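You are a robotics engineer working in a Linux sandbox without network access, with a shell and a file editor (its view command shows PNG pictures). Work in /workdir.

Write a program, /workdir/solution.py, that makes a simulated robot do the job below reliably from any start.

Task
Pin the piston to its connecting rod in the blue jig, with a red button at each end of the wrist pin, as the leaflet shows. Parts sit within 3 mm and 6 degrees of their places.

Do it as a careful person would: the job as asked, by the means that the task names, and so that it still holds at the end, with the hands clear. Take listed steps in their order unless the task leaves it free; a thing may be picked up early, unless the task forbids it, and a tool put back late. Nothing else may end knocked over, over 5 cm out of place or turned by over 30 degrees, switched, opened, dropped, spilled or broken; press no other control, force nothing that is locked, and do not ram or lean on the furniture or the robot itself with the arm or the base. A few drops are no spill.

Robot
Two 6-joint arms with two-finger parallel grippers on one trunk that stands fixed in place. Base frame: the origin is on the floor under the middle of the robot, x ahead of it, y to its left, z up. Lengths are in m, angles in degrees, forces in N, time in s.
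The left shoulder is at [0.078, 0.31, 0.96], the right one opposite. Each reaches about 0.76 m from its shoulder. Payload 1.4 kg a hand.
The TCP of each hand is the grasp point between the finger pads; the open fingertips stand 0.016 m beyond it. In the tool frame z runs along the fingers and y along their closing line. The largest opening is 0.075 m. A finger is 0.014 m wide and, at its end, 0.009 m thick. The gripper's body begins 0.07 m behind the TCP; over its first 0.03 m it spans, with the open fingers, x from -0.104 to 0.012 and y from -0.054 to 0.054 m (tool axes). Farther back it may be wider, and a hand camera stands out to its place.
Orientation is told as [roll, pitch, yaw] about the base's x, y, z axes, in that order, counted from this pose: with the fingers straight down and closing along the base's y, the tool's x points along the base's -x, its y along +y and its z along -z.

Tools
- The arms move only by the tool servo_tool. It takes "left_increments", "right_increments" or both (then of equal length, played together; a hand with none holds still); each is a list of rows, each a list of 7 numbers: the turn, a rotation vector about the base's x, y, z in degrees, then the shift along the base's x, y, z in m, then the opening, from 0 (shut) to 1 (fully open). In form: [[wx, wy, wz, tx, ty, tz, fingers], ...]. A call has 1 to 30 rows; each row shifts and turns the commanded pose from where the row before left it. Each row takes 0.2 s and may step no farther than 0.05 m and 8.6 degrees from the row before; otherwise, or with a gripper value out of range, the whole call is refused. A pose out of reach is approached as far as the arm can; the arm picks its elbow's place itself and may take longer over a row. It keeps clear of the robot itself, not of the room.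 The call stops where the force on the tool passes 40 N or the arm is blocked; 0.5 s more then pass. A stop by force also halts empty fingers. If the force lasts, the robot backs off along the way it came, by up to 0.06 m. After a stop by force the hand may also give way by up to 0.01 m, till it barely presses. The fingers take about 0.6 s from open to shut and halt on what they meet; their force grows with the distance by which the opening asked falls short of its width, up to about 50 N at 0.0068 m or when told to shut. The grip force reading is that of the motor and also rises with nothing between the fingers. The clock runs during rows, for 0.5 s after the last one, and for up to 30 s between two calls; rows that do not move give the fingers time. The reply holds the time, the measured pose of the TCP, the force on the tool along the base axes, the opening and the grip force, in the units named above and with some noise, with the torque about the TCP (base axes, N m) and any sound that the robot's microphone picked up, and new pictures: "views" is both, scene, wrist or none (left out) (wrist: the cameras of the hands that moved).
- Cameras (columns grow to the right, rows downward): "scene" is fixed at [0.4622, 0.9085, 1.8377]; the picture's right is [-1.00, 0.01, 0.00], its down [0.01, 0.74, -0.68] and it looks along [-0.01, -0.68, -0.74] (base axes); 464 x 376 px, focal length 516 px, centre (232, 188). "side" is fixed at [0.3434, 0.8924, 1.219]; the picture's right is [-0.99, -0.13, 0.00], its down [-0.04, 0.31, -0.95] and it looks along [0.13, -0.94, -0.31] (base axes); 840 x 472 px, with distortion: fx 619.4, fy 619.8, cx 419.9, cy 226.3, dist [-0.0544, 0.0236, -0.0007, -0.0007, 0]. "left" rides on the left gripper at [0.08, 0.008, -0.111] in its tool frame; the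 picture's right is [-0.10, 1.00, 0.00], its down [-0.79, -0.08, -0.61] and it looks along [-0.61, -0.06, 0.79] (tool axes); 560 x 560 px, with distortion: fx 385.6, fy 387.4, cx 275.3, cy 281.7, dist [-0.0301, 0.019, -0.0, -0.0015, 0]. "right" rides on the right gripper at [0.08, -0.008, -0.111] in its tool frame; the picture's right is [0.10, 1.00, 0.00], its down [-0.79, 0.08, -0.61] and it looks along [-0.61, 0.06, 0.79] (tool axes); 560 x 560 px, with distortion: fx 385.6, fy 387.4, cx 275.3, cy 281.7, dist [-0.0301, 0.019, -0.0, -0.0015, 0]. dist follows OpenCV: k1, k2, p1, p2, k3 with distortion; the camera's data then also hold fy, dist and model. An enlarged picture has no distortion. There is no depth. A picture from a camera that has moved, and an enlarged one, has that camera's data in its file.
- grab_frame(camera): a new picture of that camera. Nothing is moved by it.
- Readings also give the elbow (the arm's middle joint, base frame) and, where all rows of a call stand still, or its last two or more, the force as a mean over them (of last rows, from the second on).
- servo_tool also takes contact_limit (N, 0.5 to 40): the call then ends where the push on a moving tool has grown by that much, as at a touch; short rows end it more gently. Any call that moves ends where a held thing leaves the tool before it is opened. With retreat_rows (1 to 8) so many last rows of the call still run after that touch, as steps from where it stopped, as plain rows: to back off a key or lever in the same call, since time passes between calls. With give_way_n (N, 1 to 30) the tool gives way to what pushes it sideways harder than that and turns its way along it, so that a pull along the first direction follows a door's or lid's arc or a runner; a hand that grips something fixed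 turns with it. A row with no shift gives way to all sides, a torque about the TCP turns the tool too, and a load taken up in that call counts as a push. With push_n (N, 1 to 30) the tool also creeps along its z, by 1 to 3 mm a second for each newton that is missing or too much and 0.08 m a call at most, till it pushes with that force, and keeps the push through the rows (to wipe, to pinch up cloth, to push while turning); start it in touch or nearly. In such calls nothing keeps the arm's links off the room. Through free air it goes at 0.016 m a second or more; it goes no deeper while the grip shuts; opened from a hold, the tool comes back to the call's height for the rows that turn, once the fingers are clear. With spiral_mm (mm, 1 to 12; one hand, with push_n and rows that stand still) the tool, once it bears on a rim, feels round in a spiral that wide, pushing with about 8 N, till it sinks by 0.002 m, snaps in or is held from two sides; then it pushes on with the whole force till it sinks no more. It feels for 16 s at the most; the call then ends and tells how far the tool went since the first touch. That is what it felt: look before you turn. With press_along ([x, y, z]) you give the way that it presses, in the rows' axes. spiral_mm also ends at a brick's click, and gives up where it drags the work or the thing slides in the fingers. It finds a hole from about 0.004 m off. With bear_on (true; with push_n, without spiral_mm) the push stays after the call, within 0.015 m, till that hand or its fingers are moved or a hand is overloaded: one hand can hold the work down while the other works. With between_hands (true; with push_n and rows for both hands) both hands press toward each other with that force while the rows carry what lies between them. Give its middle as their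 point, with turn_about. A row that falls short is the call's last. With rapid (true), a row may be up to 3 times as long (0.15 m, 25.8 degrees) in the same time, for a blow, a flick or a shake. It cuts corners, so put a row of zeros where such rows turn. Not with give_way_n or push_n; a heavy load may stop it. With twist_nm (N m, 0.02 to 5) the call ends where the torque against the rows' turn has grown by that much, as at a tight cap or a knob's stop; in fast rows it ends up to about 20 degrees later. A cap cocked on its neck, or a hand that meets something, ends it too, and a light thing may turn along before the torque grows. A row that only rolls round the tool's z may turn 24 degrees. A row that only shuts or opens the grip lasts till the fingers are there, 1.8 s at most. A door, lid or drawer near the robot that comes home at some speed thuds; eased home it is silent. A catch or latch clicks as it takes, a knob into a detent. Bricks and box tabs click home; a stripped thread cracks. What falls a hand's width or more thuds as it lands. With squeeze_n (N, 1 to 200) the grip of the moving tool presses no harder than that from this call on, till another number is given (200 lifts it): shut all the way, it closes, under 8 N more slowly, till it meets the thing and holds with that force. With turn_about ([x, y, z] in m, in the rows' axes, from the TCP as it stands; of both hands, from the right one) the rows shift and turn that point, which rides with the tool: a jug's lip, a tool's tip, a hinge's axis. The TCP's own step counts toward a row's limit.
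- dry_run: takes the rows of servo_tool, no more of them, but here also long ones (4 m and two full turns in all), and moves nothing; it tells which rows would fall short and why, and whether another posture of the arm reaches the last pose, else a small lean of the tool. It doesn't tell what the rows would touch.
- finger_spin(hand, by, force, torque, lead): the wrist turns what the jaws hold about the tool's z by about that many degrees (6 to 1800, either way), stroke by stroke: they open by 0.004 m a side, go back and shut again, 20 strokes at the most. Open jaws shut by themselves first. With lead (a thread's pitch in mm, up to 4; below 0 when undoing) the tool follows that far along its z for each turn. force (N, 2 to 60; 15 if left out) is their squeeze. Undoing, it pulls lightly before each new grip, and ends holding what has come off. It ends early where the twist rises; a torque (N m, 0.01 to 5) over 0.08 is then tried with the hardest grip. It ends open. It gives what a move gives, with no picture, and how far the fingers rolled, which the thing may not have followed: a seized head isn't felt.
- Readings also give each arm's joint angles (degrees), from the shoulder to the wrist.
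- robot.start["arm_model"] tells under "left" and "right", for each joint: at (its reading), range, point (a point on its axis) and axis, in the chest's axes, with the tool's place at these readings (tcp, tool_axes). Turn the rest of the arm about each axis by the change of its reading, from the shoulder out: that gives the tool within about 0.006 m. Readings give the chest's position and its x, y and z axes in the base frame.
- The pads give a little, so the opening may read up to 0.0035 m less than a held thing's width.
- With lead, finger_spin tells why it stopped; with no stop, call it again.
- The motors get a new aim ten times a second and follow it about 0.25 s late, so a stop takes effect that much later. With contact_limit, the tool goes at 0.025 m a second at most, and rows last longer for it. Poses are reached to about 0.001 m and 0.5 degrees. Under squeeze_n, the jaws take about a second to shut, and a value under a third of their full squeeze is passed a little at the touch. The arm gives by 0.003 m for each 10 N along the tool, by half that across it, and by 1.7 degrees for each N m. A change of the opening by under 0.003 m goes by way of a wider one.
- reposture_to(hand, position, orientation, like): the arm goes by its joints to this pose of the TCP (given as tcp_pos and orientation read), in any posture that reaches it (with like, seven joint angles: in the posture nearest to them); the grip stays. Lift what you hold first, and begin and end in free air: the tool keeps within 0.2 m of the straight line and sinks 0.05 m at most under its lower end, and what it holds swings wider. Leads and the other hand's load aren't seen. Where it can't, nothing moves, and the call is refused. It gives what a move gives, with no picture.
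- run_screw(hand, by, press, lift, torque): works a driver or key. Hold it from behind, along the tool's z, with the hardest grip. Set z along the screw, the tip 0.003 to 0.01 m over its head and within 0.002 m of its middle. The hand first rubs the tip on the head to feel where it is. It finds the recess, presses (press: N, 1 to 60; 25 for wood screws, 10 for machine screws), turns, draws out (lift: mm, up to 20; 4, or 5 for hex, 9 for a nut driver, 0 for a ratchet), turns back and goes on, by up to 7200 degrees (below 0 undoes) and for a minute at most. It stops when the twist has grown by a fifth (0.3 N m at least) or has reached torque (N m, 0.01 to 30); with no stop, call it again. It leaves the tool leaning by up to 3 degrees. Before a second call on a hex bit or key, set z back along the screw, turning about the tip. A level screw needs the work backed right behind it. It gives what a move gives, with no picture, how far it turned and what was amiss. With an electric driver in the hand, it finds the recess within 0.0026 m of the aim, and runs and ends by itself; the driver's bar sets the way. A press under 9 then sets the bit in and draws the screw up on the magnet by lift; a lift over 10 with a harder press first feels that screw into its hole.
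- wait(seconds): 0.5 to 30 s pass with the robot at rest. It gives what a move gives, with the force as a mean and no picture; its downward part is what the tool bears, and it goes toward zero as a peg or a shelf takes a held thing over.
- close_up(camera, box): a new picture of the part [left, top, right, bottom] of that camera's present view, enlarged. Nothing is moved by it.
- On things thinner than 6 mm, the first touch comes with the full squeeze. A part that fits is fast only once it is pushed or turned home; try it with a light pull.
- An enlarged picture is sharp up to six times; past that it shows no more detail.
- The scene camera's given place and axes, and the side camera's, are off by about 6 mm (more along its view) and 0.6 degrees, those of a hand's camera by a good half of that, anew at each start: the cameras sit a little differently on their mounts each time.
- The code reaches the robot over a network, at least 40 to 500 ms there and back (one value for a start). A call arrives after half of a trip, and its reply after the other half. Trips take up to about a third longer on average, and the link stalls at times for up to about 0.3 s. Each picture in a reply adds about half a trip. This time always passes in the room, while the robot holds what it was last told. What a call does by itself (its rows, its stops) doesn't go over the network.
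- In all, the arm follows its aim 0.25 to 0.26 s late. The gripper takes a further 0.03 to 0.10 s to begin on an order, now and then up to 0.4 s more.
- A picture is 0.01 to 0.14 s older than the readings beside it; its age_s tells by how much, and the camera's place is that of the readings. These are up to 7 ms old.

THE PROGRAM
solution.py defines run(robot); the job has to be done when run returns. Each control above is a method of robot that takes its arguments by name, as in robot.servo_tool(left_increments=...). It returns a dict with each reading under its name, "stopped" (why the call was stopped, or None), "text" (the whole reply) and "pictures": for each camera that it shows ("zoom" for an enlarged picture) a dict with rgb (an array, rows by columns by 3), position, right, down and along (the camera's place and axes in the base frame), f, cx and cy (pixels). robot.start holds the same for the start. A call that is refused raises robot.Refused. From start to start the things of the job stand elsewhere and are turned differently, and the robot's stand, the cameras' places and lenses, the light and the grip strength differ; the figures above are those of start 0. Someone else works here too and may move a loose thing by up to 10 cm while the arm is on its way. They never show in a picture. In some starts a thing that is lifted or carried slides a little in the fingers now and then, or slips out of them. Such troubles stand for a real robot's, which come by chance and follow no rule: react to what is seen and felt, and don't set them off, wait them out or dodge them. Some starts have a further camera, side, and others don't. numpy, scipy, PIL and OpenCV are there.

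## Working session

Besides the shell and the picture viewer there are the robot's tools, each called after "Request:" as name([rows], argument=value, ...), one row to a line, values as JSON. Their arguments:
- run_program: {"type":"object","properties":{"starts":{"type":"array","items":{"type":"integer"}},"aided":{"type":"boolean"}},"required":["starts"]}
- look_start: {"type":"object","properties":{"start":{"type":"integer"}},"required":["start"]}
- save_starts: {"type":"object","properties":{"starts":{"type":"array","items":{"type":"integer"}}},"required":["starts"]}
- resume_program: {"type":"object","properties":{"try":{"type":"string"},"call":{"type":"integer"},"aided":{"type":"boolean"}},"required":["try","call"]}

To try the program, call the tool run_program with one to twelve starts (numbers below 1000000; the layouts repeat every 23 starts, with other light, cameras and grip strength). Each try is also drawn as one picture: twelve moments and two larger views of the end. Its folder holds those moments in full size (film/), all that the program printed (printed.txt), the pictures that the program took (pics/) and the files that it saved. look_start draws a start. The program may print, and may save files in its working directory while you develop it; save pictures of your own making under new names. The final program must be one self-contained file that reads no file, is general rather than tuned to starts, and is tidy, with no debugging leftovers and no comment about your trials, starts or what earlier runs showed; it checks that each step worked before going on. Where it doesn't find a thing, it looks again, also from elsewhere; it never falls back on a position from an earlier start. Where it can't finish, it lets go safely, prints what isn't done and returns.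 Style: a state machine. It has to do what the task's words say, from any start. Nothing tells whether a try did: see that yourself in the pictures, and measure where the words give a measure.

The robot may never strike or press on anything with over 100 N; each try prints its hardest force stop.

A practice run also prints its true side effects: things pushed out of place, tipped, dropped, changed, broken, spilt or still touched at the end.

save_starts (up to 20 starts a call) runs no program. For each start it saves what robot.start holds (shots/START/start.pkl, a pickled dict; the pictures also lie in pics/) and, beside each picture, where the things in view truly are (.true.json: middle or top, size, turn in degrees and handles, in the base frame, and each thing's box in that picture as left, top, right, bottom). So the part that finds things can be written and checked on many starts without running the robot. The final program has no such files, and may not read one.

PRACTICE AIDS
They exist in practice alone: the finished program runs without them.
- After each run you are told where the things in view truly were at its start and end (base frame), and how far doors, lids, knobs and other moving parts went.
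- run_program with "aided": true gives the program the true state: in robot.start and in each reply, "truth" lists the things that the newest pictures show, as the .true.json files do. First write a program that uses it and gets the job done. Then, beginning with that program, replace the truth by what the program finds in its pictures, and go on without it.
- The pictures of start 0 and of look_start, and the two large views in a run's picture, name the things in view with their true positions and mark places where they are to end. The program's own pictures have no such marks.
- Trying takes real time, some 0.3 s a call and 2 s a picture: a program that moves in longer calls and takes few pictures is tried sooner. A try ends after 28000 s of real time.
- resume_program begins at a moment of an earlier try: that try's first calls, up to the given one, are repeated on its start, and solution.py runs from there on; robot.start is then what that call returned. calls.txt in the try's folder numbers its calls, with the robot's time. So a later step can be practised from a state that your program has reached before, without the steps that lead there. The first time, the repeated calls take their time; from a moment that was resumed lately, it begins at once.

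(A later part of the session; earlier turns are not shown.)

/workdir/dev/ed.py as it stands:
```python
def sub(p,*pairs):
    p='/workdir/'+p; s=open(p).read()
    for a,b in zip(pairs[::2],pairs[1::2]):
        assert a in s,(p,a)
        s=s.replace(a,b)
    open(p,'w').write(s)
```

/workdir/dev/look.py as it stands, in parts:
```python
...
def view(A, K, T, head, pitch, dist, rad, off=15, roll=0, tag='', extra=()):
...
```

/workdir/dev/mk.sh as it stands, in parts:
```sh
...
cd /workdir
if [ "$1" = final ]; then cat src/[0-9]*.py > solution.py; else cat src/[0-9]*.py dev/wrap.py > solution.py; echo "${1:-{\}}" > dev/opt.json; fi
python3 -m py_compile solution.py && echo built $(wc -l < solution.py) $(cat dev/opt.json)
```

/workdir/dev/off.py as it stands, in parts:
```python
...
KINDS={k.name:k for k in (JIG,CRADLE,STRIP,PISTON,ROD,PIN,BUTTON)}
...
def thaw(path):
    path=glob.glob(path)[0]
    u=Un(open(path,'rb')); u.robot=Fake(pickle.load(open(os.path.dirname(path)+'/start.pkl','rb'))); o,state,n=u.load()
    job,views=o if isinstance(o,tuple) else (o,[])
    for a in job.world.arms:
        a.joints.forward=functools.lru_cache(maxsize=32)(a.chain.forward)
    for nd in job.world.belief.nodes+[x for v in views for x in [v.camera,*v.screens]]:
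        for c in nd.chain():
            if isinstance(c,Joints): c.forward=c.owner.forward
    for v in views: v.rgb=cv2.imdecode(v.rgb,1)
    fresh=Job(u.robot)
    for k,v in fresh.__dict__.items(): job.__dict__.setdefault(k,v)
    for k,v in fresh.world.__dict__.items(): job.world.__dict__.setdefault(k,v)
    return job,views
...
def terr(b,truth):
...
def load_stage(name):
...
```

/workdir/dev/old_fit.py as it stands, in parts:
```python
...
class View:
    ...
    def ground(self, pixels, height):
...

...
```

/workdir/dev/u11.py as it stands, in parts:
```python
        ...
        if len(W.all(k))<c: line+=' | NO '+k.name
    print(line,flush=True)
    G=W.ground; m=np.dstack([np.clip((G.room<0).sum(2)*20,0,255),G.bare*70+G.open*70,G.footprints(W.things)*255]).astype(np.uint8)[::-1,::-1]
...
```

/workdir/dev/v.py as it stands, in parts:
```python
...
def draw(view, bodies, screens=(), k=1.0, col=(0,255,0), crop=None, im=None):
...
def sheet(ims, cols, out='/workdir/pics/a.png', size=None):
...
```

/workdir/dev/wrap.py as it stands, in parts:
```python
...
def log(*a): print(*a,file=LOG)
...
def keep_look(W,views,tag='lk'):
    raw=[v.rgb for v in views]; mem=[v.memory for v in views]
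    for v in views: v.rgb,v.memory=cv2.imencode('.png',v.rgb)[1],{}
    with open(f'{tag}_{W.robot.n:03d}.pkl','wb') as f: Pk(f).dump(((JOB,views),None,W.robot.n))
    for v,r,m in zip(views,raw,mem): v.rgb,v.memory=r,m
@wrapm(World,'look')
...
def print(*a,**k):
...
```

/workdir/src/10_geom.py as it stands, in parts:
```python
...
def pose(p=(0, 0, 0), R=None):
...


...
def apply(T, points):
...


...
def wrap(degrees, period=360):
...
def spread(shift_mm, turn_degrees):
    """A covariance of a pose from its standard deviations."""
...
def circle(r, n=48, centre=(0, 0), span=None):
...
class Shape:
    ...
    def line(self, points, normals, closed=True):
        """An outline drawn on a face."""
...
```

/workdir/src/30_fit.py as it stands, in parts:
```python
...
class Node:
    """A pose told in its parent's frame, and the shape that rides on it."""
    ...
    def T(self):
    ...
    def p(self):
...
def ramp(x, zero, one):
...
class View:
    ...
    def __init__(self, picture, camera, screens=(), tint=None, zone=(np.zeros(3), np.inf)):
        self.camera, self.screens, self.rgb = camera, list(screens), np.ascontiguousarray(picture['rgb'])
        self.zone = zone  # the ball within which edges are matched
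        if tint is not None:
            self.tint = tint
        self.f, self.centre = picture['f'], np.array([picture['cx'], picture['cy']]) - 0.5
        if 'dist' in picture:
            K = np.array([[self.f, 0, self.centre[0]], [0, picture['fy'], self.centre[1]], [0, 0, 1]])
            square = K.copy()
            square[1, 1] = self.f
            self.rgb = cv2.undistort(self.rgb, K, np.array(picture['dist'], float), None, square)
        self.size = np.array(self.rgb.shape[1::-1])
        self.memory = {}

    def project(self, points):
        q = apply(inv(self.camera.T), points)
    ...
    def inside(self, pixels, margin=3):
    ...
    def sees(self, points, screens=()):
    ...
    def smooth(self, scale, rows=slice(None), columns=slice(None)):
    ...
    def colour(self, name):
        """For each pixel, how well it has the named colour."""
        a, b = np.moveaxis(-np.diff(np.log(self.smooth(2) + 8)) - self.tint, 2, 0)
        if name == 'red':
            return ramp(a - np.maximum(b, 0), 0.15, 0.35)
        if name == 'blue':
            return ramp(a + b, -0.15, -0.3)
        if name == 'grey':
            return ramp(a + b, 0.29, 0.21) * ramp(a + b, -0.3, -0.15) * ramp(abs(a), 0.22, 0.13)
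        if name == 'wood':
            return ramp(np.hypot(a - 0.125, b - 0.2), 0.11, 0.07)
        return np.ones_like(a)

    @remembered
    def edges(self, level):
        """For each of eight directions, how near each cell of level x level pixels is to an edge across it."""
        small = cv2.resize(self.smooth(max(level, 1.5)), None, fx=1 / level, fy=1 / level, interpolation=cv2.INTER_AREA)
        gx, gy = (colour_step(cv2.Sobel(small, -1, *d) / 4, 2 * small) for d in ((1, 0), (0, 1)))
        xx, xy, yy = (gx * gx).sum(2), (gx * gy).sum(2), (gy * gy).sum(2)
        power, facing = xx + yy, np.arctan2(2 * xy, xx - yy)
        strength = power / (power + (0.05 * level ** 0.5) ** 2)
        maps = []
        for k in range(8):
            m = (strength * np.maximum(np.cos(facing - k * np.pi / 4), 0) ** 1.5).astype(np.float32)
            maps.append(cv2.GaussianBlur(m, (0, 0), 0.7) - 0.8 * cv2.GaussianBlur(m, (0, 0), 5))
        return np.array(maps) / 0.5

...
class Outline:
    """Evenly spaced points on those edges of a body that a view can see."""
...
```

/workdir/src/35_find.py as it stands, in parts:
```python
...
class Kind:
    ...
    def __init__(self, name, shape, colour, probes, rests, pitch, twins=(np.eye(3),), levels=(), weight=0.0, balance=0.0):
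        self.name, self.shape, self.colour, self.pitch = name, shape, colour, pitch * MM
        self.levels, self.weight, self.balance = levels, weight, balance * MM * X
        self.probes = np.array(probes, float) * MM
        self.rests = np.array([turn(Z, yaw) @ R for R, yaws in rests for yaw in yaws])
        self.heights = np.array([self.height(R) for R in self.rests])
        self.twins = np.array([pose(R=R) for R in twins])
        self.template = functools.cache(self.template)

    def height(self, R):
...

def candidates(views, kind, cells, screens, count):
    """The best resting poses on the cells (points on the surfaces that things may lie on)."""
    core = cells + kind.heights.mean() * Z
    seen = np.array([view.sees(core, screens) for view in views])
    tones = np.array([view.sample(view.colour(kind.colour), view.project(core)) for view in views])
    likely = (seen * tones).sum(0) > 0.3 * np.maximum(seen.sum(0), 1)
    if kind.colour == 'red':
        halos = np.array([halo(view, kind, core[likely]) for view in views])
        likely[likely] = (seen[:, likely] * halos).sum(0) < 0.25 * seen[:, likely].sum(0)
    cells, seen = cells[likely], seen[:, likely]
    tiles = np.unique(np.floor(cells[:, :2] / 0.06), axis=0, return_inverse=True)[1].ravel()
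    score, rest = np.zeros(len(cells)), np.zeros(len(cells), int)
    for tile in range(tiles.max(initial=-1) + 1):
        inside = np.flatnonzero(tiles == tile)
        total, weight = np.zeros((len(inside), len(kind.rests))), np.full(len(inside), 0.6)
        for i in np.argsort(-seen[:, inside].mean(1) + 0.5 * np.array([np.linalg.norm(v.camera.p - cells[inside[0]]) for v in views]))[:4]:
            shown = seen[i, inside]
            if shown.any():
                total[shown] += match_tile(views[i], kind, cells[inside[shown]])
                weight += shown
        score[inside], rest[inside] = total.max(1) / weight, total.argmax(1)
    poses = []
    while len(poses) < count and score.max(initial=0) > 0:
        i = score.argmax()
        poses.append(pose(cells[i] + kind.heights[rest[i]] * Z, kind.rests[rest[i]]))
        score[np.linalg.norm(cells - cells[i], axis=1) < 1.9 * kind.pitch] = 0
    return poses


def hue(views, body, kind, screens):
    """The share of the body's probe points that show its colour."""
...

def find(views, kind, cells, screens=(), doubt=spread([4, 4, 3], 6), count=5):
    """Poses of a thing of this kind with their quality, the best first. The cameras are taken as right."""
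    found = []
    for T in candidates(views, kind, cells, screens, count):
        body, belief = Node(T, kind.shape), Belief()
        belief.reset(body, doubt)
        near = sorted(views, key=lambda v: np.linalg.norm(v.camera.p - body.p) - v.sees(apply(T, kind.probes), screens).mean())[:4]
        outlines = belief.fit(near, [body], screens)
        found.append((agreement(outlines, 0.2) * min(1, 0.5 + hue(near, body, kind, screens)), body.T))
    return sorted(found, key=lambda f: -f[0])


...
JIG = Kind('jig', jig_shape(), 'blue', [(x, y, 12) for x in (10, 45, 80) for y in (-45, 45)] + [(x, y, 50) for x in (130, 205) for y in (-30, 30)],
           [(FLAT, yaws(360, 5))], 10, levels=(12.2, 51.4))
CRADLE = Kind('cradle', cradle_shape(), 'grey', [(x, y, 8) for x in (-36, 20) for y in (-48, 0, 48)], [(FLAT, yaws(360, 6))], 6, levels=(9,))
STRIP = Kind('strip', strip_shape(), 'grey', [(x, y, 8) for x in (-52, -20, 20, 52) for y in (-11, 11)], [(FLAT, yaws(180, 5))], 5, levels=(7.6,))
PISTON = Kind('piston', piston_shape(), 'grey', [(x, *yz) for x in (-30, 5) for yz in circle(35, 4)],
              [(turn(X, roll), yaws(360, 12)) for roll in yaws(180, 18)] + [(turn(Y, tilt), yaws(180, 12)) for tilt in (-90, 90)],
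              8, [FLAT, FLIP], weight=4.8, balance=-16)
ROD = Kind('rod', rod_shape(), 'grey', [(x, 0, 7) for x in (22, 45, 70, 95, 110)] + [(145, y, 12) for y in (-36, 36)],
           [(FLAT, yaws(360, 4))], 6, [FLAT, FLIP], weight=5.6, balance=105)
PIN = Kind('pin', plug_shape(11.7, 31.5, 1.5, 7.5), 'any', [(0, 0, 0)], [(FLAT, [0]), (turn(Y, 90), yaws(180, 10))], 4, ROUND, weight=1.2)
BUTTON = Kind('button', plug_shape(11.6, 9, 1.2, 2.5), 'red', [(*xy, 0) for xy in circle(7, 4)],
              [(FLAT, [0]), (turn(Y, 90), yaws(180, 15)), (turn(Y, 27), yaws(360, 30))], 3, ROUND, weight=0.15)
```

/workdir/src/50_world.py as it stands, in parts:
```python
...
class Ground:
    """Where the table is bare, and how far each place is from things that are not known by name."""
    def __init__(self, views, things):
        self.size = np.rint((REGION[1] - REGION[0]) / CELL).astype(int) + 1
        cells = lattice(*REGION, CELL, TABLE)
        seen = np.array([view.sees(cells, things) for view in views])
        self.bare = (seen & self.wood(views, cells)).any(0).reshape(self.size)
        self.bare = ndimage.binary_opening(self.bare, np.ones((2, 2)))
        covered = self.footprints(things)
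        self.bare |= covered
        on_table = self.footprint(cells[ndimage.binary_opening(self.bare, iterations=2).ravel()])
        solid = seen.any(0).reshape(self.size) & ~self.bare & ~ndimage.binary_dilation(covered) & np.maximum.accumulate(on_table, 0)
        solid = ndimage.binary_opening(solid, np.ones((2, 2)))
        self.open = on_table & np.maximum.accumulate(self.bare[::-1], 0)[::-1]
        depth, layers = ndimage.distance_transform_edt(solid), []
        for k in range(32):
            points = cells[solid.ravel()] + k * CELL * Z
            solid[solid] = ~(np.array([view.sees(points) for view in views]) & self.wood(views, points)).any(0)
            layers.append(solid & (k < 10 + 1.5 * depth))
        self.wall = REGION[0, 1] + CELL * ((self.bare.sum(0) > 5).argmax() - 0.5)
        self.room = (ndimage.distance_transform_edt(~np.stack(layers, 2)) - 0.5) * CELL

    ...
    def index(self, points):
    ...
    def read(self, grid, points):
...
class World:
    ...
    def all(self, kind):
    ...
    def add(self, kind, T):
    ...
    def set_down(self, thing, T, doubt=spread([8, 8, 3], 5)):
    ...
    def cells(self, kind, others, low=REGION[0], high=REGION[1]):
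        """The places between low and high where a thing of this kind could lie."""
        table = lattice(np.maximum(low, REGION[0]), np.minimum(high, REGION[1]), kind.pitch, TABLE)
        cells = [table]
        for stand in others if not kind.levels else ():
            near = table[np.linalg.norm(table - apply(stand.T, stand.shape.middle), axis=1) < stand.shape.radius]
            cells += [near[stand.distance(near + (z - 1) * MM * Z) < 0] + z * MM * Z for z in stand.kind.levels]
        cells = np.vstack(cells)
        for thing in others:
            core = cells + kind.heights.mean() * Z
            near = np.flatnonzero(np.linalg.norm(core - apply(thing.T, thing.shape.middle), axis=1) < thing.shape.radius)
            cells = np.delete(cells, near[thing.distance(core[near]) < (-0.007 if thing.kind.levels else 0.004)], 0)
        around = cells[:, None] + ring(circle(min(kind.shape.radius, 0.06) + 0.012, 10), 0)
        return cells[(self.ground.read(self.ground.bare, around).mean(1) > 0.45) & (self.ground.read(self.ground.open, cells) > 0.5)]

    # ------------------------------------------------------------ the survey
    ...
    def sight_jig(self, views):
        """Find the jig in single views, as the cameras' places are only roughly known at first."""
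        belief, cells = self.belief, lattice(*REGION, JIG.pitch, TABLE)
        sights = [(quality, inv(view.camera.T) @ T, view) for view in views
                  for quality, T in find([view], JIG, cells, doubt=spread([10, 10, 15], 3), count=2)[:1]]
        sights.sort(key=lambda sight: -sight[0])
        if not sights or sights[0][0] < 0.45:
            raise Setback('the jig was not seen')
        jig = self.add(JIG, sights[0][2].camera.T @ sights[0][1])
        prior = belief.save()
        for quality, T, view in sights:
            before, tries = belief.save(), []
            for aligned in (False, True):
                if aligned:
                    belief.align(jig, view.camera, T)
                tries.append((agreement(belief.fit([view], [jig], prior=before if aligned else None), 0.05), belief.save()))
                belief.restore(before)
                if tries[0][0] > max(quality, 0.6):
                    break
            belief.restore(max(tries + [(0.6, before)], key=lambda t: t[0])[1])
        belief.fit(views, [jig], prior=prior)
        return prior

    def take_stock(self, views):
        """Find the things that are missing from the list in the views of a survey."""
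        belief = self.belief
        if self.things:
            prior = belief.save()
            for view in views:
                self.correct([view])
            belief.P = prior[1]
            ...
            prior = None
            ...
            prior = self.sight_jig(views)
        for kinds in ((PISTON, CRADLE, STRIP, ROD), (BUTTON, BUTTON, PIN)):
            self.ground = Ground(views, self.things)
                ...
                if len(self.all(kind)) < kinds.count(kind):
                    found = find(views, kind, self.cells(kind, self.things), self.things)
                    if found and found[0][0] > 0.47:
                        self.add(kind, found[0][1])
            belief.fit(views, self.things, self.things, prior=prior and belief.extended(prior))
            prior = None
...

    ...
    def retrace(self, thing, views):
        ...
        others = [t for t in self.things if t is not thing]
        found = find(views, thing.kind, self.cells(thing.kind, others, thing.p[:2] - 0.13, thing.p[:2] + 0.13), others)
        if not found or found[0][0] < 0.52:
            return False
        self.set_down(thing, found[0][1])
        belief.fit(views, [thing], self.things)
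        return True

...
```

```bash
cd /workdir && cat > dev/u12.py <<'E'
exec(open('/workdir/dev/off.py').read())
kind=KINDS[sys.argv[1]]
for a in sys.argv[2:]:
    W,views,truth=load_stage(a); t=time.process_time()
    mine=W.all(kind); ok=[b for b in mine if np.linalg.norm(terr(b,truth))<27]
    others=[b for b in W.things if b.kind is not kind and (kind in (PIN,BUTTON) or b.kind is JIG)]
    W.ground=Ground(views,others)
    cells=W.cells(kind,others)
    off=np.mean([terr(b,truth) for b in W.things if b.kind in (BUTTON,)],0)*1e-3
    c=[np.array(x['centre']) for x in truth if x['name'].endswith(kind.name)][0]+off
    d=np.linalg.norm(cells[:,:2]-c[:2],axis=1).min()
    cand=candidates(views,kind,cells,others,12)
    ds=[np.linalg.norm(T[:3,3]-c)*1e3 for T in cand]
    found=find(views,kind,cells,others,count=8)
    print(a,f'{time.process_time()-t:.0f}s cells {len(cells)} nearest {d*1e3:.0f} cand',np.round(ds).astype(int),'found',' '.join(f'{q:.2f}@{np.linalg.norm(T[:3,3]-c)*1e3:.0f}' for q,T in found),flush=True)
E
sleep 200; cat /tmp/a.txt | wc -l; export OMP_NUM_THREADS=1; (timeout 300 python3 dev/u12.py pin 92 97 98 102 103 107 110 114 > /tmp/a2.txt &  timeout 300 python3 dev/u12.py piston 103 109b 104b 97 108; wait); cat /tmp/a2.txt
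```

```text
16
103 34s cells 8778 nearest 21 cand [377 479 497 418 411 494 464 735 490 478 328 375] found 0.37@736 0.36@381 0.34@491 0.33@474 0.31@479 0.25@412 0.24@424 0.22@492
109b 23s cells 8309 nearest 1 cand [356 373 347 362  12 381 600 369 362  13 594  11] found 0.65@6 0.38@596 0.37@373 0.36@357 0.36@365 0.35@382 0.34@374 0.26@342
104b 36s cells 8191 nearest 15 cand [ 15 290  23 209 326 306 225 284 207  55 242 296] found 0.71@11 0.55@17 0.35@291 0.33@327 0.33@286 0.31@222 0.30@309 0.30@205
97 33s cells 8983 nearest 4 cand [ 15  24  16 547  18 292 405  27 306 695  16 291] found 0.61@13 0.61@12 0.60@13 0.44@10 0.40@7 0.36@309 0.28@401 0.19@552
108 43s cells 8797 nearest 2 cand [ 14  13  14 385  25  53 474  28  14 394  41  56] found 0.60@11 0.53@13 0.46@6 0.42@43 0.42@19 0.41@391 0.37@9 0.29@477
92 18s cells 34207 nearest 2 cand [138 427 436 193   8  89 442 497 435 430 449 426] found 0.66@2 0.63@428 0.61@497 0.60@430 0.59@429 0.49@136 0.35@89 0.31@204
97 15s cells 34562 nearest 2 cand [259 309 300 289 301 311 436 286 298 284 444 260] found 0.47@284 0.46@441 0.46@287 0.45@315 0.42@300 0.40@303 0.38@314 0.26@260
98 16s cells 34226 nearest 2 cand [159 105 149 164 155 149 116   3 144 169 188 140] found 0.64@2 0.46@104 0.36@151 0.34@112 0.34@151 0.29@166 0.28@160 0.17@151
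102 17s cells 32786 nearest 0 cand [308 325 325 305 556 263 312 291 311   5 560 324] found 0.58@559 0.45@264 0.37@296 0.32@312 0.31@314 0.31@314 0.29@328 0.21@316
103 16s cells 35141 nearest 1 cand [285 456 286   2 458 451 462 330 286 445 507 333] found 0.68@2 0.58@461 0.57@460 0.56@461 0.56@461 0.32@290 0.31@290 0.23@306
107 16s cells 34376 nearest 2 cand [272 259 273 271 259 218 260 436 271 429 439 442] found 0.56@271 0.56@435 0.48@220 0.39@261 0.39@264 0.39@264 0.34@266 0.27@274
110 19s cells 34177 nearest 2 cand [332 288   3 313 326 101 287 327 329 459 453 330] found 0.60@3 0.53@312 0.37@99 0.33@327 0.30@321 0.28@293 0.27@324 0.21@293
114 17s cells 31405 nearest 2 cand [239 210 214 202 249   3 228 231 234 197 243 524] found 0.65@2 0.35@243 0.34@235 0.29@209 0.28@203 0.28@217 0.27@223 0.26@217
```

```bash
cd /workdir && python3 - <<'E'
import sys; sys.path.insert(0,'dev')
from ed import sub
sub('src/35_find.py',
'''        self.twins = np.array([pose(R=R) for R in twins])
''','''        self.twins = np.array([pose(R=R) for R in twins])
        self.alike = np.einsum('aij,bik,tkj->abt', self.rests, self.rests, np.array(twins), optimize=True).max(2) > 2.8
''',
'''def candidates(views, kind, cells, screens, count):
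    """The best resting poses on the cells (points on the surfaces that things may lie on)."""''',
'''def candidates(views, kind, cells, screens):
    """Resting poses on the cells (points on the surfaces that things may lie on), the likeliest first."""''',
'''    score, rest = np.zeros(len(cells)), np.zeros(len(cells), int)
''','''    score = np.zeros((len(cells), len(kind.rests)))
''',
'''        total, weight = np.zeros((len(inside), len(kind.rests))), np.full(len(inside), 0.6)
''','''        weight = np.full(len(inside), 0.6)
''',
'''                total[shown] += match_tile''','''                score[inside[shown]] += match_tile''',
'''        score[inside], rest[inside] = total.max(1) / weight, total.argmax(1)
    poses = []
    while len(poses) < count and score.max(initial=0) > 0:
        i = score.argmax()
        poses.append(pose(cells[i] + kind.heights[rest[i]] * Z, kind.rests[rest[i]]))
        score[np.linalg.norm(cells - cells[i], axis=1) < 1.9 * kind.pitch] = 0
    return poses
''','''        score[inside] /= weight[:, None]
    while score.max(initial=0) > 0:
        i, rest = np.unravel_index(score.argmax(), score.shape)
        yield pose(cells[i] + kind.heights[rest] * Z, kind.rests[rest])
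        apart = np.linalg.norm(cells - cells[i], axis=1)
        score[np.ix_(apart < 1.9 * kind.pitch, kind.alike[rest])] = 0
        score[apart < 0.04] -= 0.01
''',
'''doubt=spread([4, 4, 3], 6), count=5):
    """Poses of a thing of this kind with their quality, the best first. The cameras are taken as right."""
    found = []
    for T in candidates(views, kind, cells, screens, count):
''','''doubt=spread([4, 4, 3], 6), count=16):
    """The quality and the pose of the best match for a thing of this kind. The cameras are taken as right."""
    best = 0.0, None
    for tried, T in enumerate(itertools.islice(candidates(views, kind, cells, screens), count)):
        if best[0] > 0.72 - 0.01 * tried:
            break
''',
'''        found.append((agreement(outlines, 0.2) * min(1, 0.5 + hue(near, body, kind, screens)), body.T))
    return sorted(found, key=lambda f: -f[0])
''','''        quality = agreement(outlines, 0.2) * min(1, 0.5 + hue(near, body, kind, screens))
        best = max(best, (quality, body.T), key=lambda match: match[0])
    return best
''')
sub('src/50_world.py',
'''        self.open = on_table & np.maximum.accumulate(self.bare[::-1], 0)[::-1]
''','''        self.open = on_table.any(1, keepdims=True) & np.maximum.accumulate(self.bare[::-1], 0)[::-1]
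        self.clutter = ndimage.binary_dilation(ndimage.binary_opening(solid, np.ones((3, 3))))
        self.covered = seen.any(0).reshape(self.size) & ~self.bare
''',
'''        return cells[(self.ground.read(self.ground.bare, around).mean(1) > 0.45) & (self.ground.read(self.ground.open, cells) > 0.5)]
''','''        ground = self.ground
        allowed = ground.open & ~ground.clutter if kind in (PIN, BUTTON) else ground.open
        return cells[(ground.read(ground.covered, around).mean(1) < 0.6) & (ground.read(allowed, cells) > 0.5)]
''',
'''                  for quality, T in find([view], JIG, cells, doubt=spread([10, 10, 15], 3), count=2)[:1]]''',
'''                  for quality, T in [find([view], JIG, cells, doubt=spread([10, 10, 15], 3), count=2)] if quality]''',
'''((PISTON, CRADLE, STRIP, ROD), (BUTTON, BUTTON, PIN))''','''((STRIP, ROD, PISTON, CRADLE), (BUTTON, BUTTON, PIN))''',
'''                    found = find(views, kind, self.cells(kind, self.things), self.things)
                    if found and found[0][0] > 0.47:
                        self.add(kind, found[0][1])
''','''                    quality, T = find(views, kind, self.cells(kind, self.things), self.things)
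                    if quality > 0.5:
                        self.add(kind, T)
''',
'''        found = find(views, thing.kind, self.cells(thing.kind, others, thing.p[:2] - 0.13, thing.p[:2] + 0.13), others)
        if not found or found[0][0] < 0.52:
            return False
        self.set_down(thing, found[0][1])
''','''        quality, T = find(views, thing.kind, self.cells(thing.kind, others, thing.p[:2] - 0.13, thing.p[:2] + 0.13), others)
        if quality < 0.52:
            return False
        self.set_down(thing, T)
''')
E
cat > dev/u12.py <<'E'
exec(open('/workdir/dev/off.py').read())
kind=KINDS[sys.argv[1]]
ORDER=[JIG,STRIP,ROD,PISTON,CRADLE,BUTTON,PIN]
_ag=agreement
for a in sys.argv[2:]:
    W,views,truth=load_stage(a); t=time.process_time()
    others=[b for b in W.things if ORDER.index(b.kind)<ORDER.index(kind)]
    W.ground=Ground(views,[b for b in others if (b.kind is not BUTTON if kind in (PIN,BUTTON) else b.kind is JIG)])
    cells=W.cells(kind,others)
    off=np.mean([terr(b,truth) for b in W.things if b.kind in (BUTTON,)],0)*1e-3
    c=[np.array(x['centre']) for x in truth if x['name'].endswith(kind.name)][0]+off
    d=np.linalg.norm(cells[:,:2]-c[:2],axis=1).min(); rec=[]
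    def agreement(os_,doubt=0):
        q=_ag(os_,doubt)
        if os_: b=os_[0].body; rec.append(f'{q*min(1,.5+hue([o.view for o in os_],b,kind,others)):.2f}@{np.linalg.norm(apply(b.T,[{PISTON:-0.0085,ROD:0.0835}.get(kind,0),0,0])-c)*1e3:.0f}')
        return q
    q,T=find(views,kind,cells,others)
    print(a,f'{time.process_time()-t:.0f}s cells {len(cells)} nearest {d*1e3:.0f} ->{q:.2f}:',' '.join(rec),flush=True)
E
export OMP_NUM_THREADS=1; (timeout 400 python3 dev/u12.py pin 92 97 98 102 103 107 110 114 108 93 109 104 > /tmp/a2.txt &  timeout 400 python3 dev/u12.py piston 103 109b 104b 97 108 110 102; wait); cat /tmp/a2.txt
```

```text
103 25s cells 9681 nearest 4 ->0.65: 0.36@387 0.65@5 0.55@5 0.65@5 0.31@477 0.34@386 0.29@534
109b 20s cells 9116 nearest 1 ->0.65: 0.36@361 0.34@373 0.31@352 0.65@3 0.27@330 0.37@386 0.35@356
104b 21s cells 8962 nearest 15 ->0.71: 0.71@2
97 19s cells 9691 nearest 4 ->0.61: 0.61@8 0.47@10 0.51@9 0.47@8 0.44@9 0.45@11 0.46@7 0.43@13 0.19@550 0.36@312 0.28@395 0.61@8
108 16s cells 9170 nearest 2 ->0.73: 0.60@5 0.61@5 0.73@4
110 16s cells 9099 nearest 1 ->0.70: 0.70@1 0.54@1 0.45@15
102 20s cells 8982 nearest 4 ->0.65: 0.65@1 0.44@1 0.45@2 0.46@1 0.46@2 0.44@1 0.41@5
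92 11s cells 33136 nearest 2 ->0.66: 0.49@136 0.31@204 0.66@2 0.35@89 0.19@49 0.25@209 0.30@204
97 13s cells 34351 nearest 2 ->0.65: 0.26@260 0.45@315 0.42@300 0.46@287 0.40@303 0.38@314 0.21@261 0.44@306 0.47@284 0.29@260 0.25@260 0.38@319 0.40@291 0.24@196 0.44@207 0.65@4
98 12s cells 33562 nearest 2 ->0.64: 0.28@160 0.46@104 0.17@151 0.29@166 0.34@112 0.64@2 0.36@151 0.34@151 0.35@228
102 10s cells 31666 nearest 0 ->0.66: 0.31@314 0.29@328 0.32@312 0.31@314 0.45@264 0.21@316 0.66@1
103 8s cells 35061 nearest 1 ->0.68: 0.32@290 0.31@290 0.68@2 0.23@306
107 10s cells 33247 nearest 2 ->0.56: 0.27@274 0.39@264 0.56@271 0.48@220 0.34@266 0.39@261 0.39@264 0.51@203 0.24@277 0.37@309 0.49@423 0.41@328 0.32@141 0.25@310 0.35@32 0.43@256
110 13s cells 33464 nearest 2 ->0.60: 0.33@327 0.21@293 0.60@3 0.37@99 0.53@312 0.30@321 0.28@293 0.30@321 0.50@272 0.29@321 0.32@326 0.36@325
114 11s cells 33382 nearest 2 ->0.65: 0.34@235 0.26@217 0.29@209 0.28@203 0.34@244 0.65@2 0.28@218 0.33@235
108 8s cells 32286 nearest 1 ->0.68: 0.31@185 0.56@408 0.68@1 0.25@232
93 11s cells 32493 nearest 0 ->0.67: 0.67@1 0.29@154 0.58@435 0.44@188 0.52@419 0.28@642
109 8s cells 33904 nearest 2 ->0.60: 0.60@1 0.29@294 0.33@314 0.36@273 0.26@226 0.19@290 0.30@156 0.42@232 0.29@315 0.38@327 0.36@311 0.35@167
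104 8s cells 32142 nearest 1 ->0.62: 0.62@1 0.31@276 0.42@281 0.25@278 0.28@282 0.38@295 0.33@277 0.51@220 0.40@249 0.27@226 0.39@291
```

```bash
cd /workdir && cat > dev/u13.py <<'E'
exec(open('/workdir/dev/off.py').read())
ims=[]
for a in sys.argv[1:]:
    W,views,truth=load_stage(a)
    off=np.mean([terr(b,truth) for b in W.things if b.kind in (BUTTON,)],0)*1e-3
    c=[np.array(x['centre']) for x in truth if x['name'].endswith('pin')][0]+off
    others=[b for b in W.things if b.kind is not PIN]
    vs=sorted([v for v in views if v.sees(c[None],others)[0]],key=lambda v:np.linalg.norm(v.camera.p-c))[:4]
    for k in range(4):
        if k>=len(vs): ims.append(np.zeros((160,160,3),np.uint8)); continue
        v=vs[k]; u=v.project(c); r=0.05*v.f/np.linalg.norm(v.camera.p-c)
        ims.append(cv2.resize(cv2.getRectSubPix(v.rgb,(int(2*r),int(2*r)),tuple(map(float,u))),(160,160),interpolation=cv2.INTER_CUBIC)[::-1,::-1])
sheet(ims,8)
E
python3 dev/u13.py 92 97 98 102 103 107 110 114 108 93 109 104
```

```text
(no output)
```

View /workdir/pics/a.png

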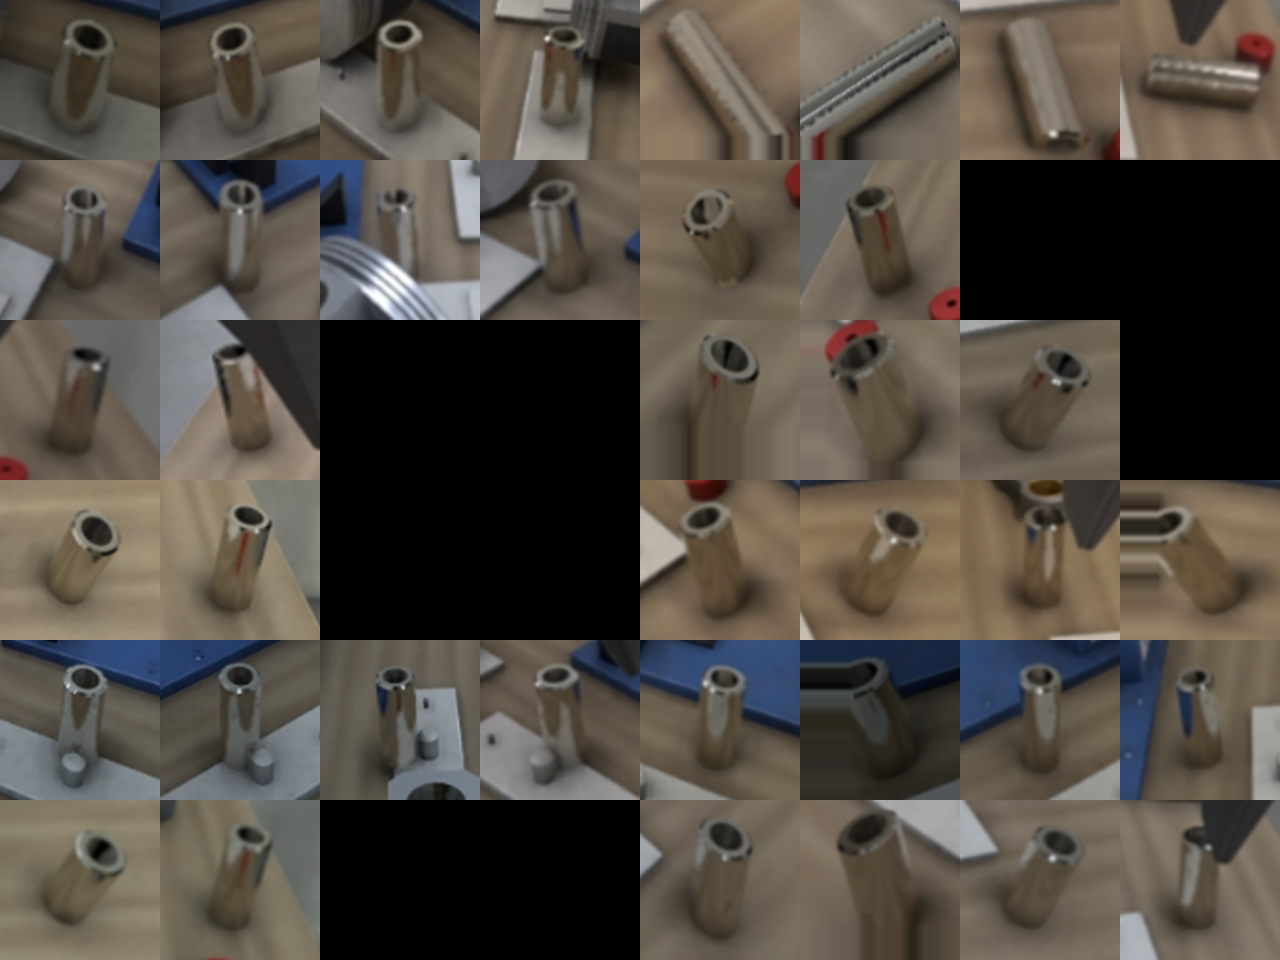

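```bash
cd /workdir && python3 - <<'E'
import sys; sys.path.insert(0,'dev')
from ed import sub
sub('src/30_fit.py',
'''        a, b = np.moveaxis(-np.diff(np.log(self.smooth(2) + 8)) - self.tint, 2, 0)
''','''        light = np.log(self.smooth(2) + 8)
        a, b = np.moveaxis(-np.diff(light) - self.tint, 2, 0)
''',
'''        if name == 'wood':
            return ramp(np.hypot(a - 0.125, b - 0.2), 0.11, 0.07)
        return np.ones_like(a)
''','''        if name == 'wood':
            return ramp(np.hypot(a - 0.125, b - 0.2), 0.11, 0.07)
        bright = ramp(light[..., 1] - np.median(light[..., 1]), -0.8, -0.5)
        return bright * ramp(a + b, -0.25, -0.1) * ramp(a, 0.3, 0.22) * ramp(b, 0.5, 0.38)
''')
sub('src/35_find.py',"""'any', [(0, 0, 0)],""","""'mirror', [(0, 0, z) for z in (-24, -12, 0, 12, 24)],""")
E
export OMP_NUM_THREADS=1; (timeout 400 python3 dev/u12.py pin 92 97 98 102 103 107 110 114 108 93 109 104 > /tmp/a2.txt &  timeout 400 python3 dev/u12.py pin 94 95 96 99 100 101 105 106 111 112 113; wait); cat /tmp/a2.txt
```

```text
94 13s cells 32112 nearest 2 ->0.65: 0.65@4 0.31@160 0.39@215 0.38@191 0.32@158 0.36@191 0.40@157 0.35@131
95 9s cells 34990 nearest 2 ->0.70: 0.70@2 0.23@54 0.41@210
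96 10s cells 33724 nearest 2 ->0.65: 0.65@1 0.30@314 0.37@91 0.27@124 0.51@138 0.29@307 0.40@293 0.16@110
99 11s cells 32483 nearest 2 ->0.67: 0.67@1 0.33@335 0.27@99 0.28@327 0.38@387 0.27@318
100 8s cells 34521 nearest 1 ->0.70: 0.70@1 0.32@169
101 10s cells 32138 nearest 0 ->0.67: 0.67@1 0.38@317 0.32@312 0.23@119 0.36@316 0.30@112
105 11s cells 32474 nearest 1 ->0.69: 0.69@1 0.35@148 0.27@153
106 9s cells 32908 nearest 2 ->0.66: 0.66@1 0.33@309 0.66@1 0.31@312 0.39@467 0.33@218
111 10s cells 30791 nearest 1 ->0.67: 0.67@2 0.44@156 0.45@157 0.49@152 0.51@155
112 9s cells 31843 nearest 1 ->0.68: 0.29@297 0.39@288 0.35@305 0.30@297 0.68@1
113 9s cells 34122 nearest 3 ->0.64: 0.64@2 0.34@71 0.28@176 0.18@63 0.30@70 0.23@667 0.18@160 0.31@176
92 13s cells 33136 nearest 2 ->0.66: 0.66@2 0.38@49 0.41@153 0.40@48 0.41@484 0.31@222 0.37@49
97 9s cells 34351 nearest 2 ->0.65: 0.43@315 0.44@287 0.42@300 0.38@314 0.39@317 0.42@305 0.44@288 0.42@295 0.43@305 0.65@4
98 12s cells 33562 nearest 2 ->0.64: 0.64@2 0.39@185 0.38@190 0.47@84 0.34@247 0.38@191 0.45@47 0.38@152 0.32@108
102 10s cells 31666 nearest 0 ->0.66: 0.33@326 0.32@311 0.30@325 0.66@1 0.37@165 0.31@328
103 9s cells 35061 nearest 1 ->0.68: 0.68@2 0.28@326 0.27@322 0.33@105
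107 12s cells 33247 nearest 2 ->0.52: 0.30@304 0.36@331 0.44@115 0.28@308 0.31@112 0.33@303 0.34@129 0.29@336 0.29@112 0.35@298 0.45@154 0.52@92 0.39@330 0.32@116 0.30@337
110 14s cells 33464 nearest 2 ->0.60: 0.33@327 0.53@312 0.31@321 0.30@321 0.31@113 0.35@326 0.36@326 0.35@331 0.32@326 0.27@106 0.60@3 0.35@782
114 13s cells 33382 nearest 2 ->0.66: 0.34@235 0.29@209 0.32@240 0.33@221 0.66@2 0.33@235 0.33@235
108 9s cells 32286 nearest 1 ->0.68: 0.68@1 0.48@225 0.26@71 0.49@194
93 11s cells 32493 nearest 0 ->0.67: 0.67@1 0.44@188 0.28@642 0.35@94 0.23@46 0.32@652
109 11s cells 33904 nearest 2 ->0.60: 0.34@313 0.34@310 0.38@323 0.28@328 0.60@1 0.34@320 0.37@309 0.24@112 0.36@311 0.34@339 0.33@94 0.28@327
104 10s cells 32142 nearest 1 ->0.62: 0.31@276 0.62@1 0.39@290 0.25@278 0.28@286 0.25@282 0.31@277 0.38@292 0.31@276 0.37@296 0.33@277
```

```bash
cd /workdir && cat > dev/u14.py <<'E'
exec(open('/workdir/dev/off.py').read())
ims=[]
for a in sys.argv[1:]:
    W,views,truth=load_stage(a); others=[b for b in W.things if b.kind is not PIN]
    W.ground=Ground(views,[b for b in others if b.kind is not BUTTON]); cells=W.cells(PIN,others)
    cs=[Node(T,PIN.shape) for T in itertools.islice(candidates(views,PIN,cells,others),8)]
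    for c in cs: print(a,c.p,c.T[2,2].round(1),[int(v.sees(c.p[None],others)[0]) for v in views])
    ims+=[draw(views[i],cs)[::-1,::-1][160:] for i in (1,2,3)]
sheet(ims,3)
E
python3 dev/u14.py 107 110
```

```text
107 [0.64  0.022 0.742] 0.0 [1, 1, 1, 0, 1, 0, 1, 0]
107 [ 0.656 -0.066  0.742] 0.0 [1, 0, 1, 0, 1, 1, 1, 0]
107 [ 0.42  -0.026  0.742] 0.0 [1, 1, 1, 1, 1, 1, 1, 1]
107 [ 0.64  -0.002  0.742] 0.0 [1, 1, 1, 0, 1, 1, 1, 0]
107 [0.448 0.014 0.742] 0.0 [1, 1, 1, 1, 1, 1, 1, 1]
107 [0.64  0.042 0.742] 0.0 [0, 1, 1, 0, 1, 0, 1, 1]
107 [ 0.448 -0.01   0.742] 0.0 [1, 1, 1, 1, 1, 1, 1, 1]
107 [ 0.64  -0.038  0.742] 0.0 [1, 0, 1, 0, 1, 0, 1, 0]
110 [0.64  0.038 0.742] 0.0 [1, 1, 1, 0, 0, 1, 1, 0]
110 [0.62  0.034 0.754] 0.0 [1, 0, 1, 0, 1, 0, 1, 1]
110 [0.64  0.07  0.742] 0.0 [1, 1, 1, 0, 1, 0, 1, 1]
110 [0.64  0.058 0.742] 0.0 [1, 1, 1, 0, 1, 0, 1, 1]
110 [0.416 0.13  0.742] 0.0 [1, 0, 1, 1, 1, 1, 0, 0]
110 [0.64  0.046 0.742] 0.0 [1, 1, 1, 0, 1, 0, 1, 0]
110 [0.636 0.122 0.742] 0.0 [1, 1, 1, 1, 1, 0, 0, 1]
110 [0.64  0.078 0.742] 0.0 [1, 1, 1, 0, 1, 0, 1, 1]
```

View /workdir/pics/a.png

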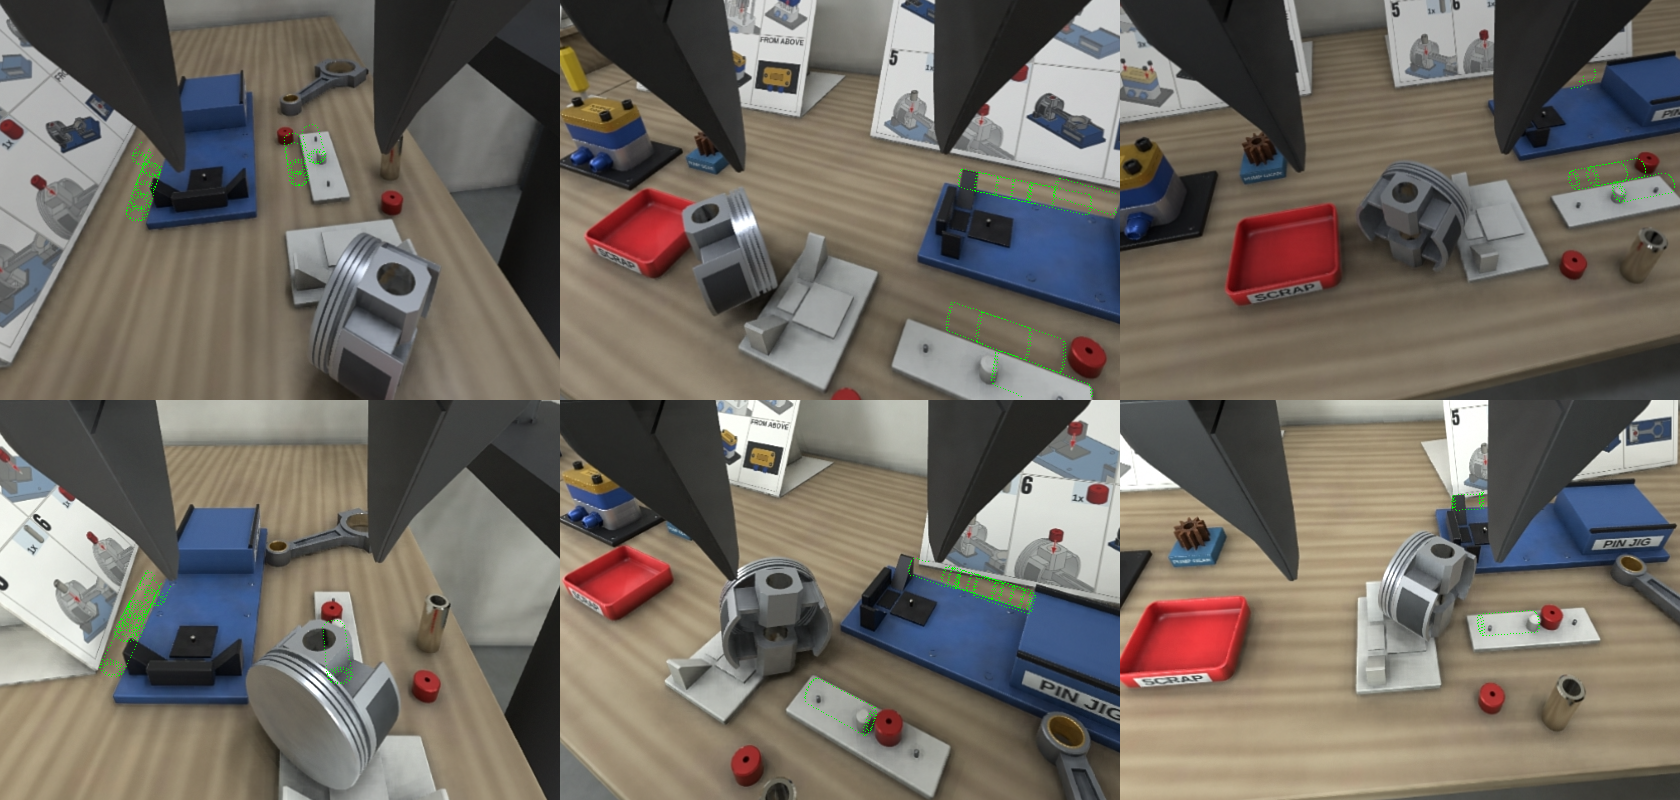

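```bash
cd /workdir && python3 - <<'E'
import sys; sys.path.insert(0,'dev')
from ed import sub
sub('src/30_fit.py',
'''        self.memory = {}

    def project''','''        self.memory, self.unexplained = {}, np.ones(self.rgb.shape[:2], np.float32)

    def without(self, bodies):
        """The same view with the edges of known bodies muted."""
        twin = copy.copy(self)
        twin.memory, twin.unexplained = {}, self.unexplained.copy()
        for body in bodies:
            outline = Outline(self, body, bodies, 1000)
            for pixel in np.rint(outline.pixels).astype(int).tolist():
                cv2.circle(twin.unexplained, pixel, round(4 * outline.grain), 0, -1)
        return twin

    def project''',
'''        strength = power / (power + (0.05 * level ** 0.5) ** 2)
''','''        strength = power / (power + (0.05 * level ** 0.5) ** 2) * cv2.resize(self.unexplained, power.shape[::-1], interpolation=cv2.INTER_AREA)
''')
sub('src/35_find.py','''    core = cells + kind.heights.mean() * Z
    seen =''','''    core, views = cells + kind.heights.mean() * Z, [view.without(screens) for view in views]
    seen =''')
sub('dev/off.py',"    for v in views: v.rgb=cv2.imdecode(v.rgb,1)\n","    for v in views: v.rgb=cv2.imdecode(v.rgb,1); v.unexplained=np.ones(v.rgb.shape[:2],np.float32)\n")
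sub('dev/wrap.py',"for v in views: v.rgb,v.memory=cv2.imencode('.png',v.rgb)[1],{}","for v in views: v.rgb,v.memory,v.unexplained=cv2.imencode('.png',v.rgb)[1],{},None",
"v.rgb,v.memory=r,m","v.rgb,v.memory,v.unexplained=r,m,np.ones(r.shape[:2],np.float32)")
E
export OMP_NUM_THREADS=1; (timeout 400 python3 dev/u12.py pin 92 97 98 102 103 107 110 114 108 93 109 104 > /tmp/a2.txt &  timeout 400 python3 dev/u12.py pin 94 95 96 99 100 101 105 106 111 112 113; wait); cat /tmp/a2.txt
```

```text
94 9s cells 32112 nearest 2 ->0.65: 0.65@4 0.39@340 0.39@334 0.39@330 0.33@440 0.40@341 0.42@155 0.57@430
95 8s cells 34990 nearest 2 ->0.70: 0.70@2 0.40@234 0.41@192
96 9s cells 33724 nearest 2 ->0.65: 0.65@1 0.26@312 0.45@328 0.39@329 0.48@384 0.40@330 0.21@332 0.33@397
99 10s cells 32483 nearest 2 ->0.67: 0.67@1 0.38@387 0.41@387 0.41@381 0.37@391 0.28@686
100 8s cells 34521 nearest 1 ->0.70: 0.70@1 0.37@425
101 10s cells 32138 nearest 0 ->0.67: 0.67@1 0.43@557 0.48@492 0.40@347 0.38@564 0.36@596
105 12s cells 32474 nearest 1 ->0.69: 0.69@1 0.44@192 0.43@197
106 11s cells 32908 nearest 2 ->0.66: 0.66@1 0.39@467 0.38@373 0.66@1 0.42@377 0.42@466
111 9s cells 30791 nearest 1 ->0.67: 0.67@2 0.42@439 0.32@212 0.34@366 0.43@161
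112 10s cells 31843 nearest 1 ->0.68: 0.68@1 0.33@447 0.29@297 0.25@694 0.56@422
113 10s cells 34122 nearest 3 ->0.64: 0.64@2 0.23@667 0.23@677 0.22@661 0.35@70 0.46@350 0.24@186 0.36@286
92 11s cells 33136 nearest 2 ->0.66: 0.66@2 0.41@484 0.39@324 0.49@425 0.39@488 0.41@484 0.43@296
97 11s cells 34351 nearest 2 ->0.66: 0.65@4 0.38@482 0.66@5 0.38@481 0.47@557 0.38@486 0.65@5
98 12s cells 33562 nearest 2 ->0.64: 0.64@2 0.33@392 0.36@28 0.32@189 0.35@250 0.37@256 0.35@204 0.33@192 0.40@258
102 8s cells 31666 nearest 0 ->0.66: 0.66@1 0.41@25 0.39@627 0.41@625 0.36@10 0.37@605
103 9s cells 35061 nearest 1 ->0.68: 0.68@2 0.42@360 0.41@359 0.41@366
107 11s cells 33247 nearest 2 ->0.64: 0.39@329 0.49@540 0.38@331 0.39@366 0.39@444 0.30@429 0.34@357 0.37@370 0.36@368 0.51@617 0.36@351 0.24@317 0.64@1
110 12s cells 33464 nearest 2 ->0.60: 0.60@3 0.35@782 0.29@785 0.38@781 0.47@586 0.31@636 0.38@462 0.34@780 0.37@775 0.39@473 0.25@182 0.37@743
114 10s cells 33382 nearest 2 ->0.66: 0.66@2 0.66@2 0.28@629 0.27@626 0.32@322 0.28@543
108 8s cells 32286 nearest 1 ->0.68: 0.68@1 0.45@176 0.51@283 0.47@413
93 11s cells 32493 nearest 0 ->0.67: 0.67@1 0.28@642 0.32@652 0.29@657 0.30@647 0.26@635
109 13s cells 33904 nearest 2 ->0.60: 0.60@1 0.27@742 0.31@186 0.23@753 0.32@339 0.29@735 0.38@358 0.38@366 0.27@753 0.43@449 0.45@575 0.32@339
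104 10s cells 32142 nearest 1 ->0.62: 0.62@1 0.43@467 0.30@644 0.31@643 0.47@546 0.27@690 0.43@577 0.50@462 0.26@591 0.32@14 0.30@631
```

```bash
cd /workdir && python3 - <<'E'
import sys; sys.path.insert(0,'dev')
from ed import sub
sub('dev/u11.py',"for a in sys.argv[1:]:\n","_find=find\ndef find(v,k,*a,**kw):\n    r=_find(v,k,*a,**kw)\n    if k is not JIG: Q.append(f'{r[0]:.2f}')\n    return r\nfor a in sys.argv[1:]:\n    Q=[]\n","    print(line,flush=True)","    print(line.replace(' 0.',' .'),' find',*[q[1:] for q in Q],flush=True)")
E
export OMP_NUM_THREADS=1
(timeout 2000 python3 dev/u11.py $(seq 92 108) > /tmp/a.txt 2>&1 &  timeout 2000 python3 dev/u11.py $(seq 109 114) $(for i in $(seq 104 114); do echo ${i}b; done) > /tmp/b.txt 2>&1; wait); cat /tmp/a.txt /tmp/b.txt
```

```text
Still running in the background as job /tmp/bash_jobs.1000/fddb995865ab (pid 6538).
```

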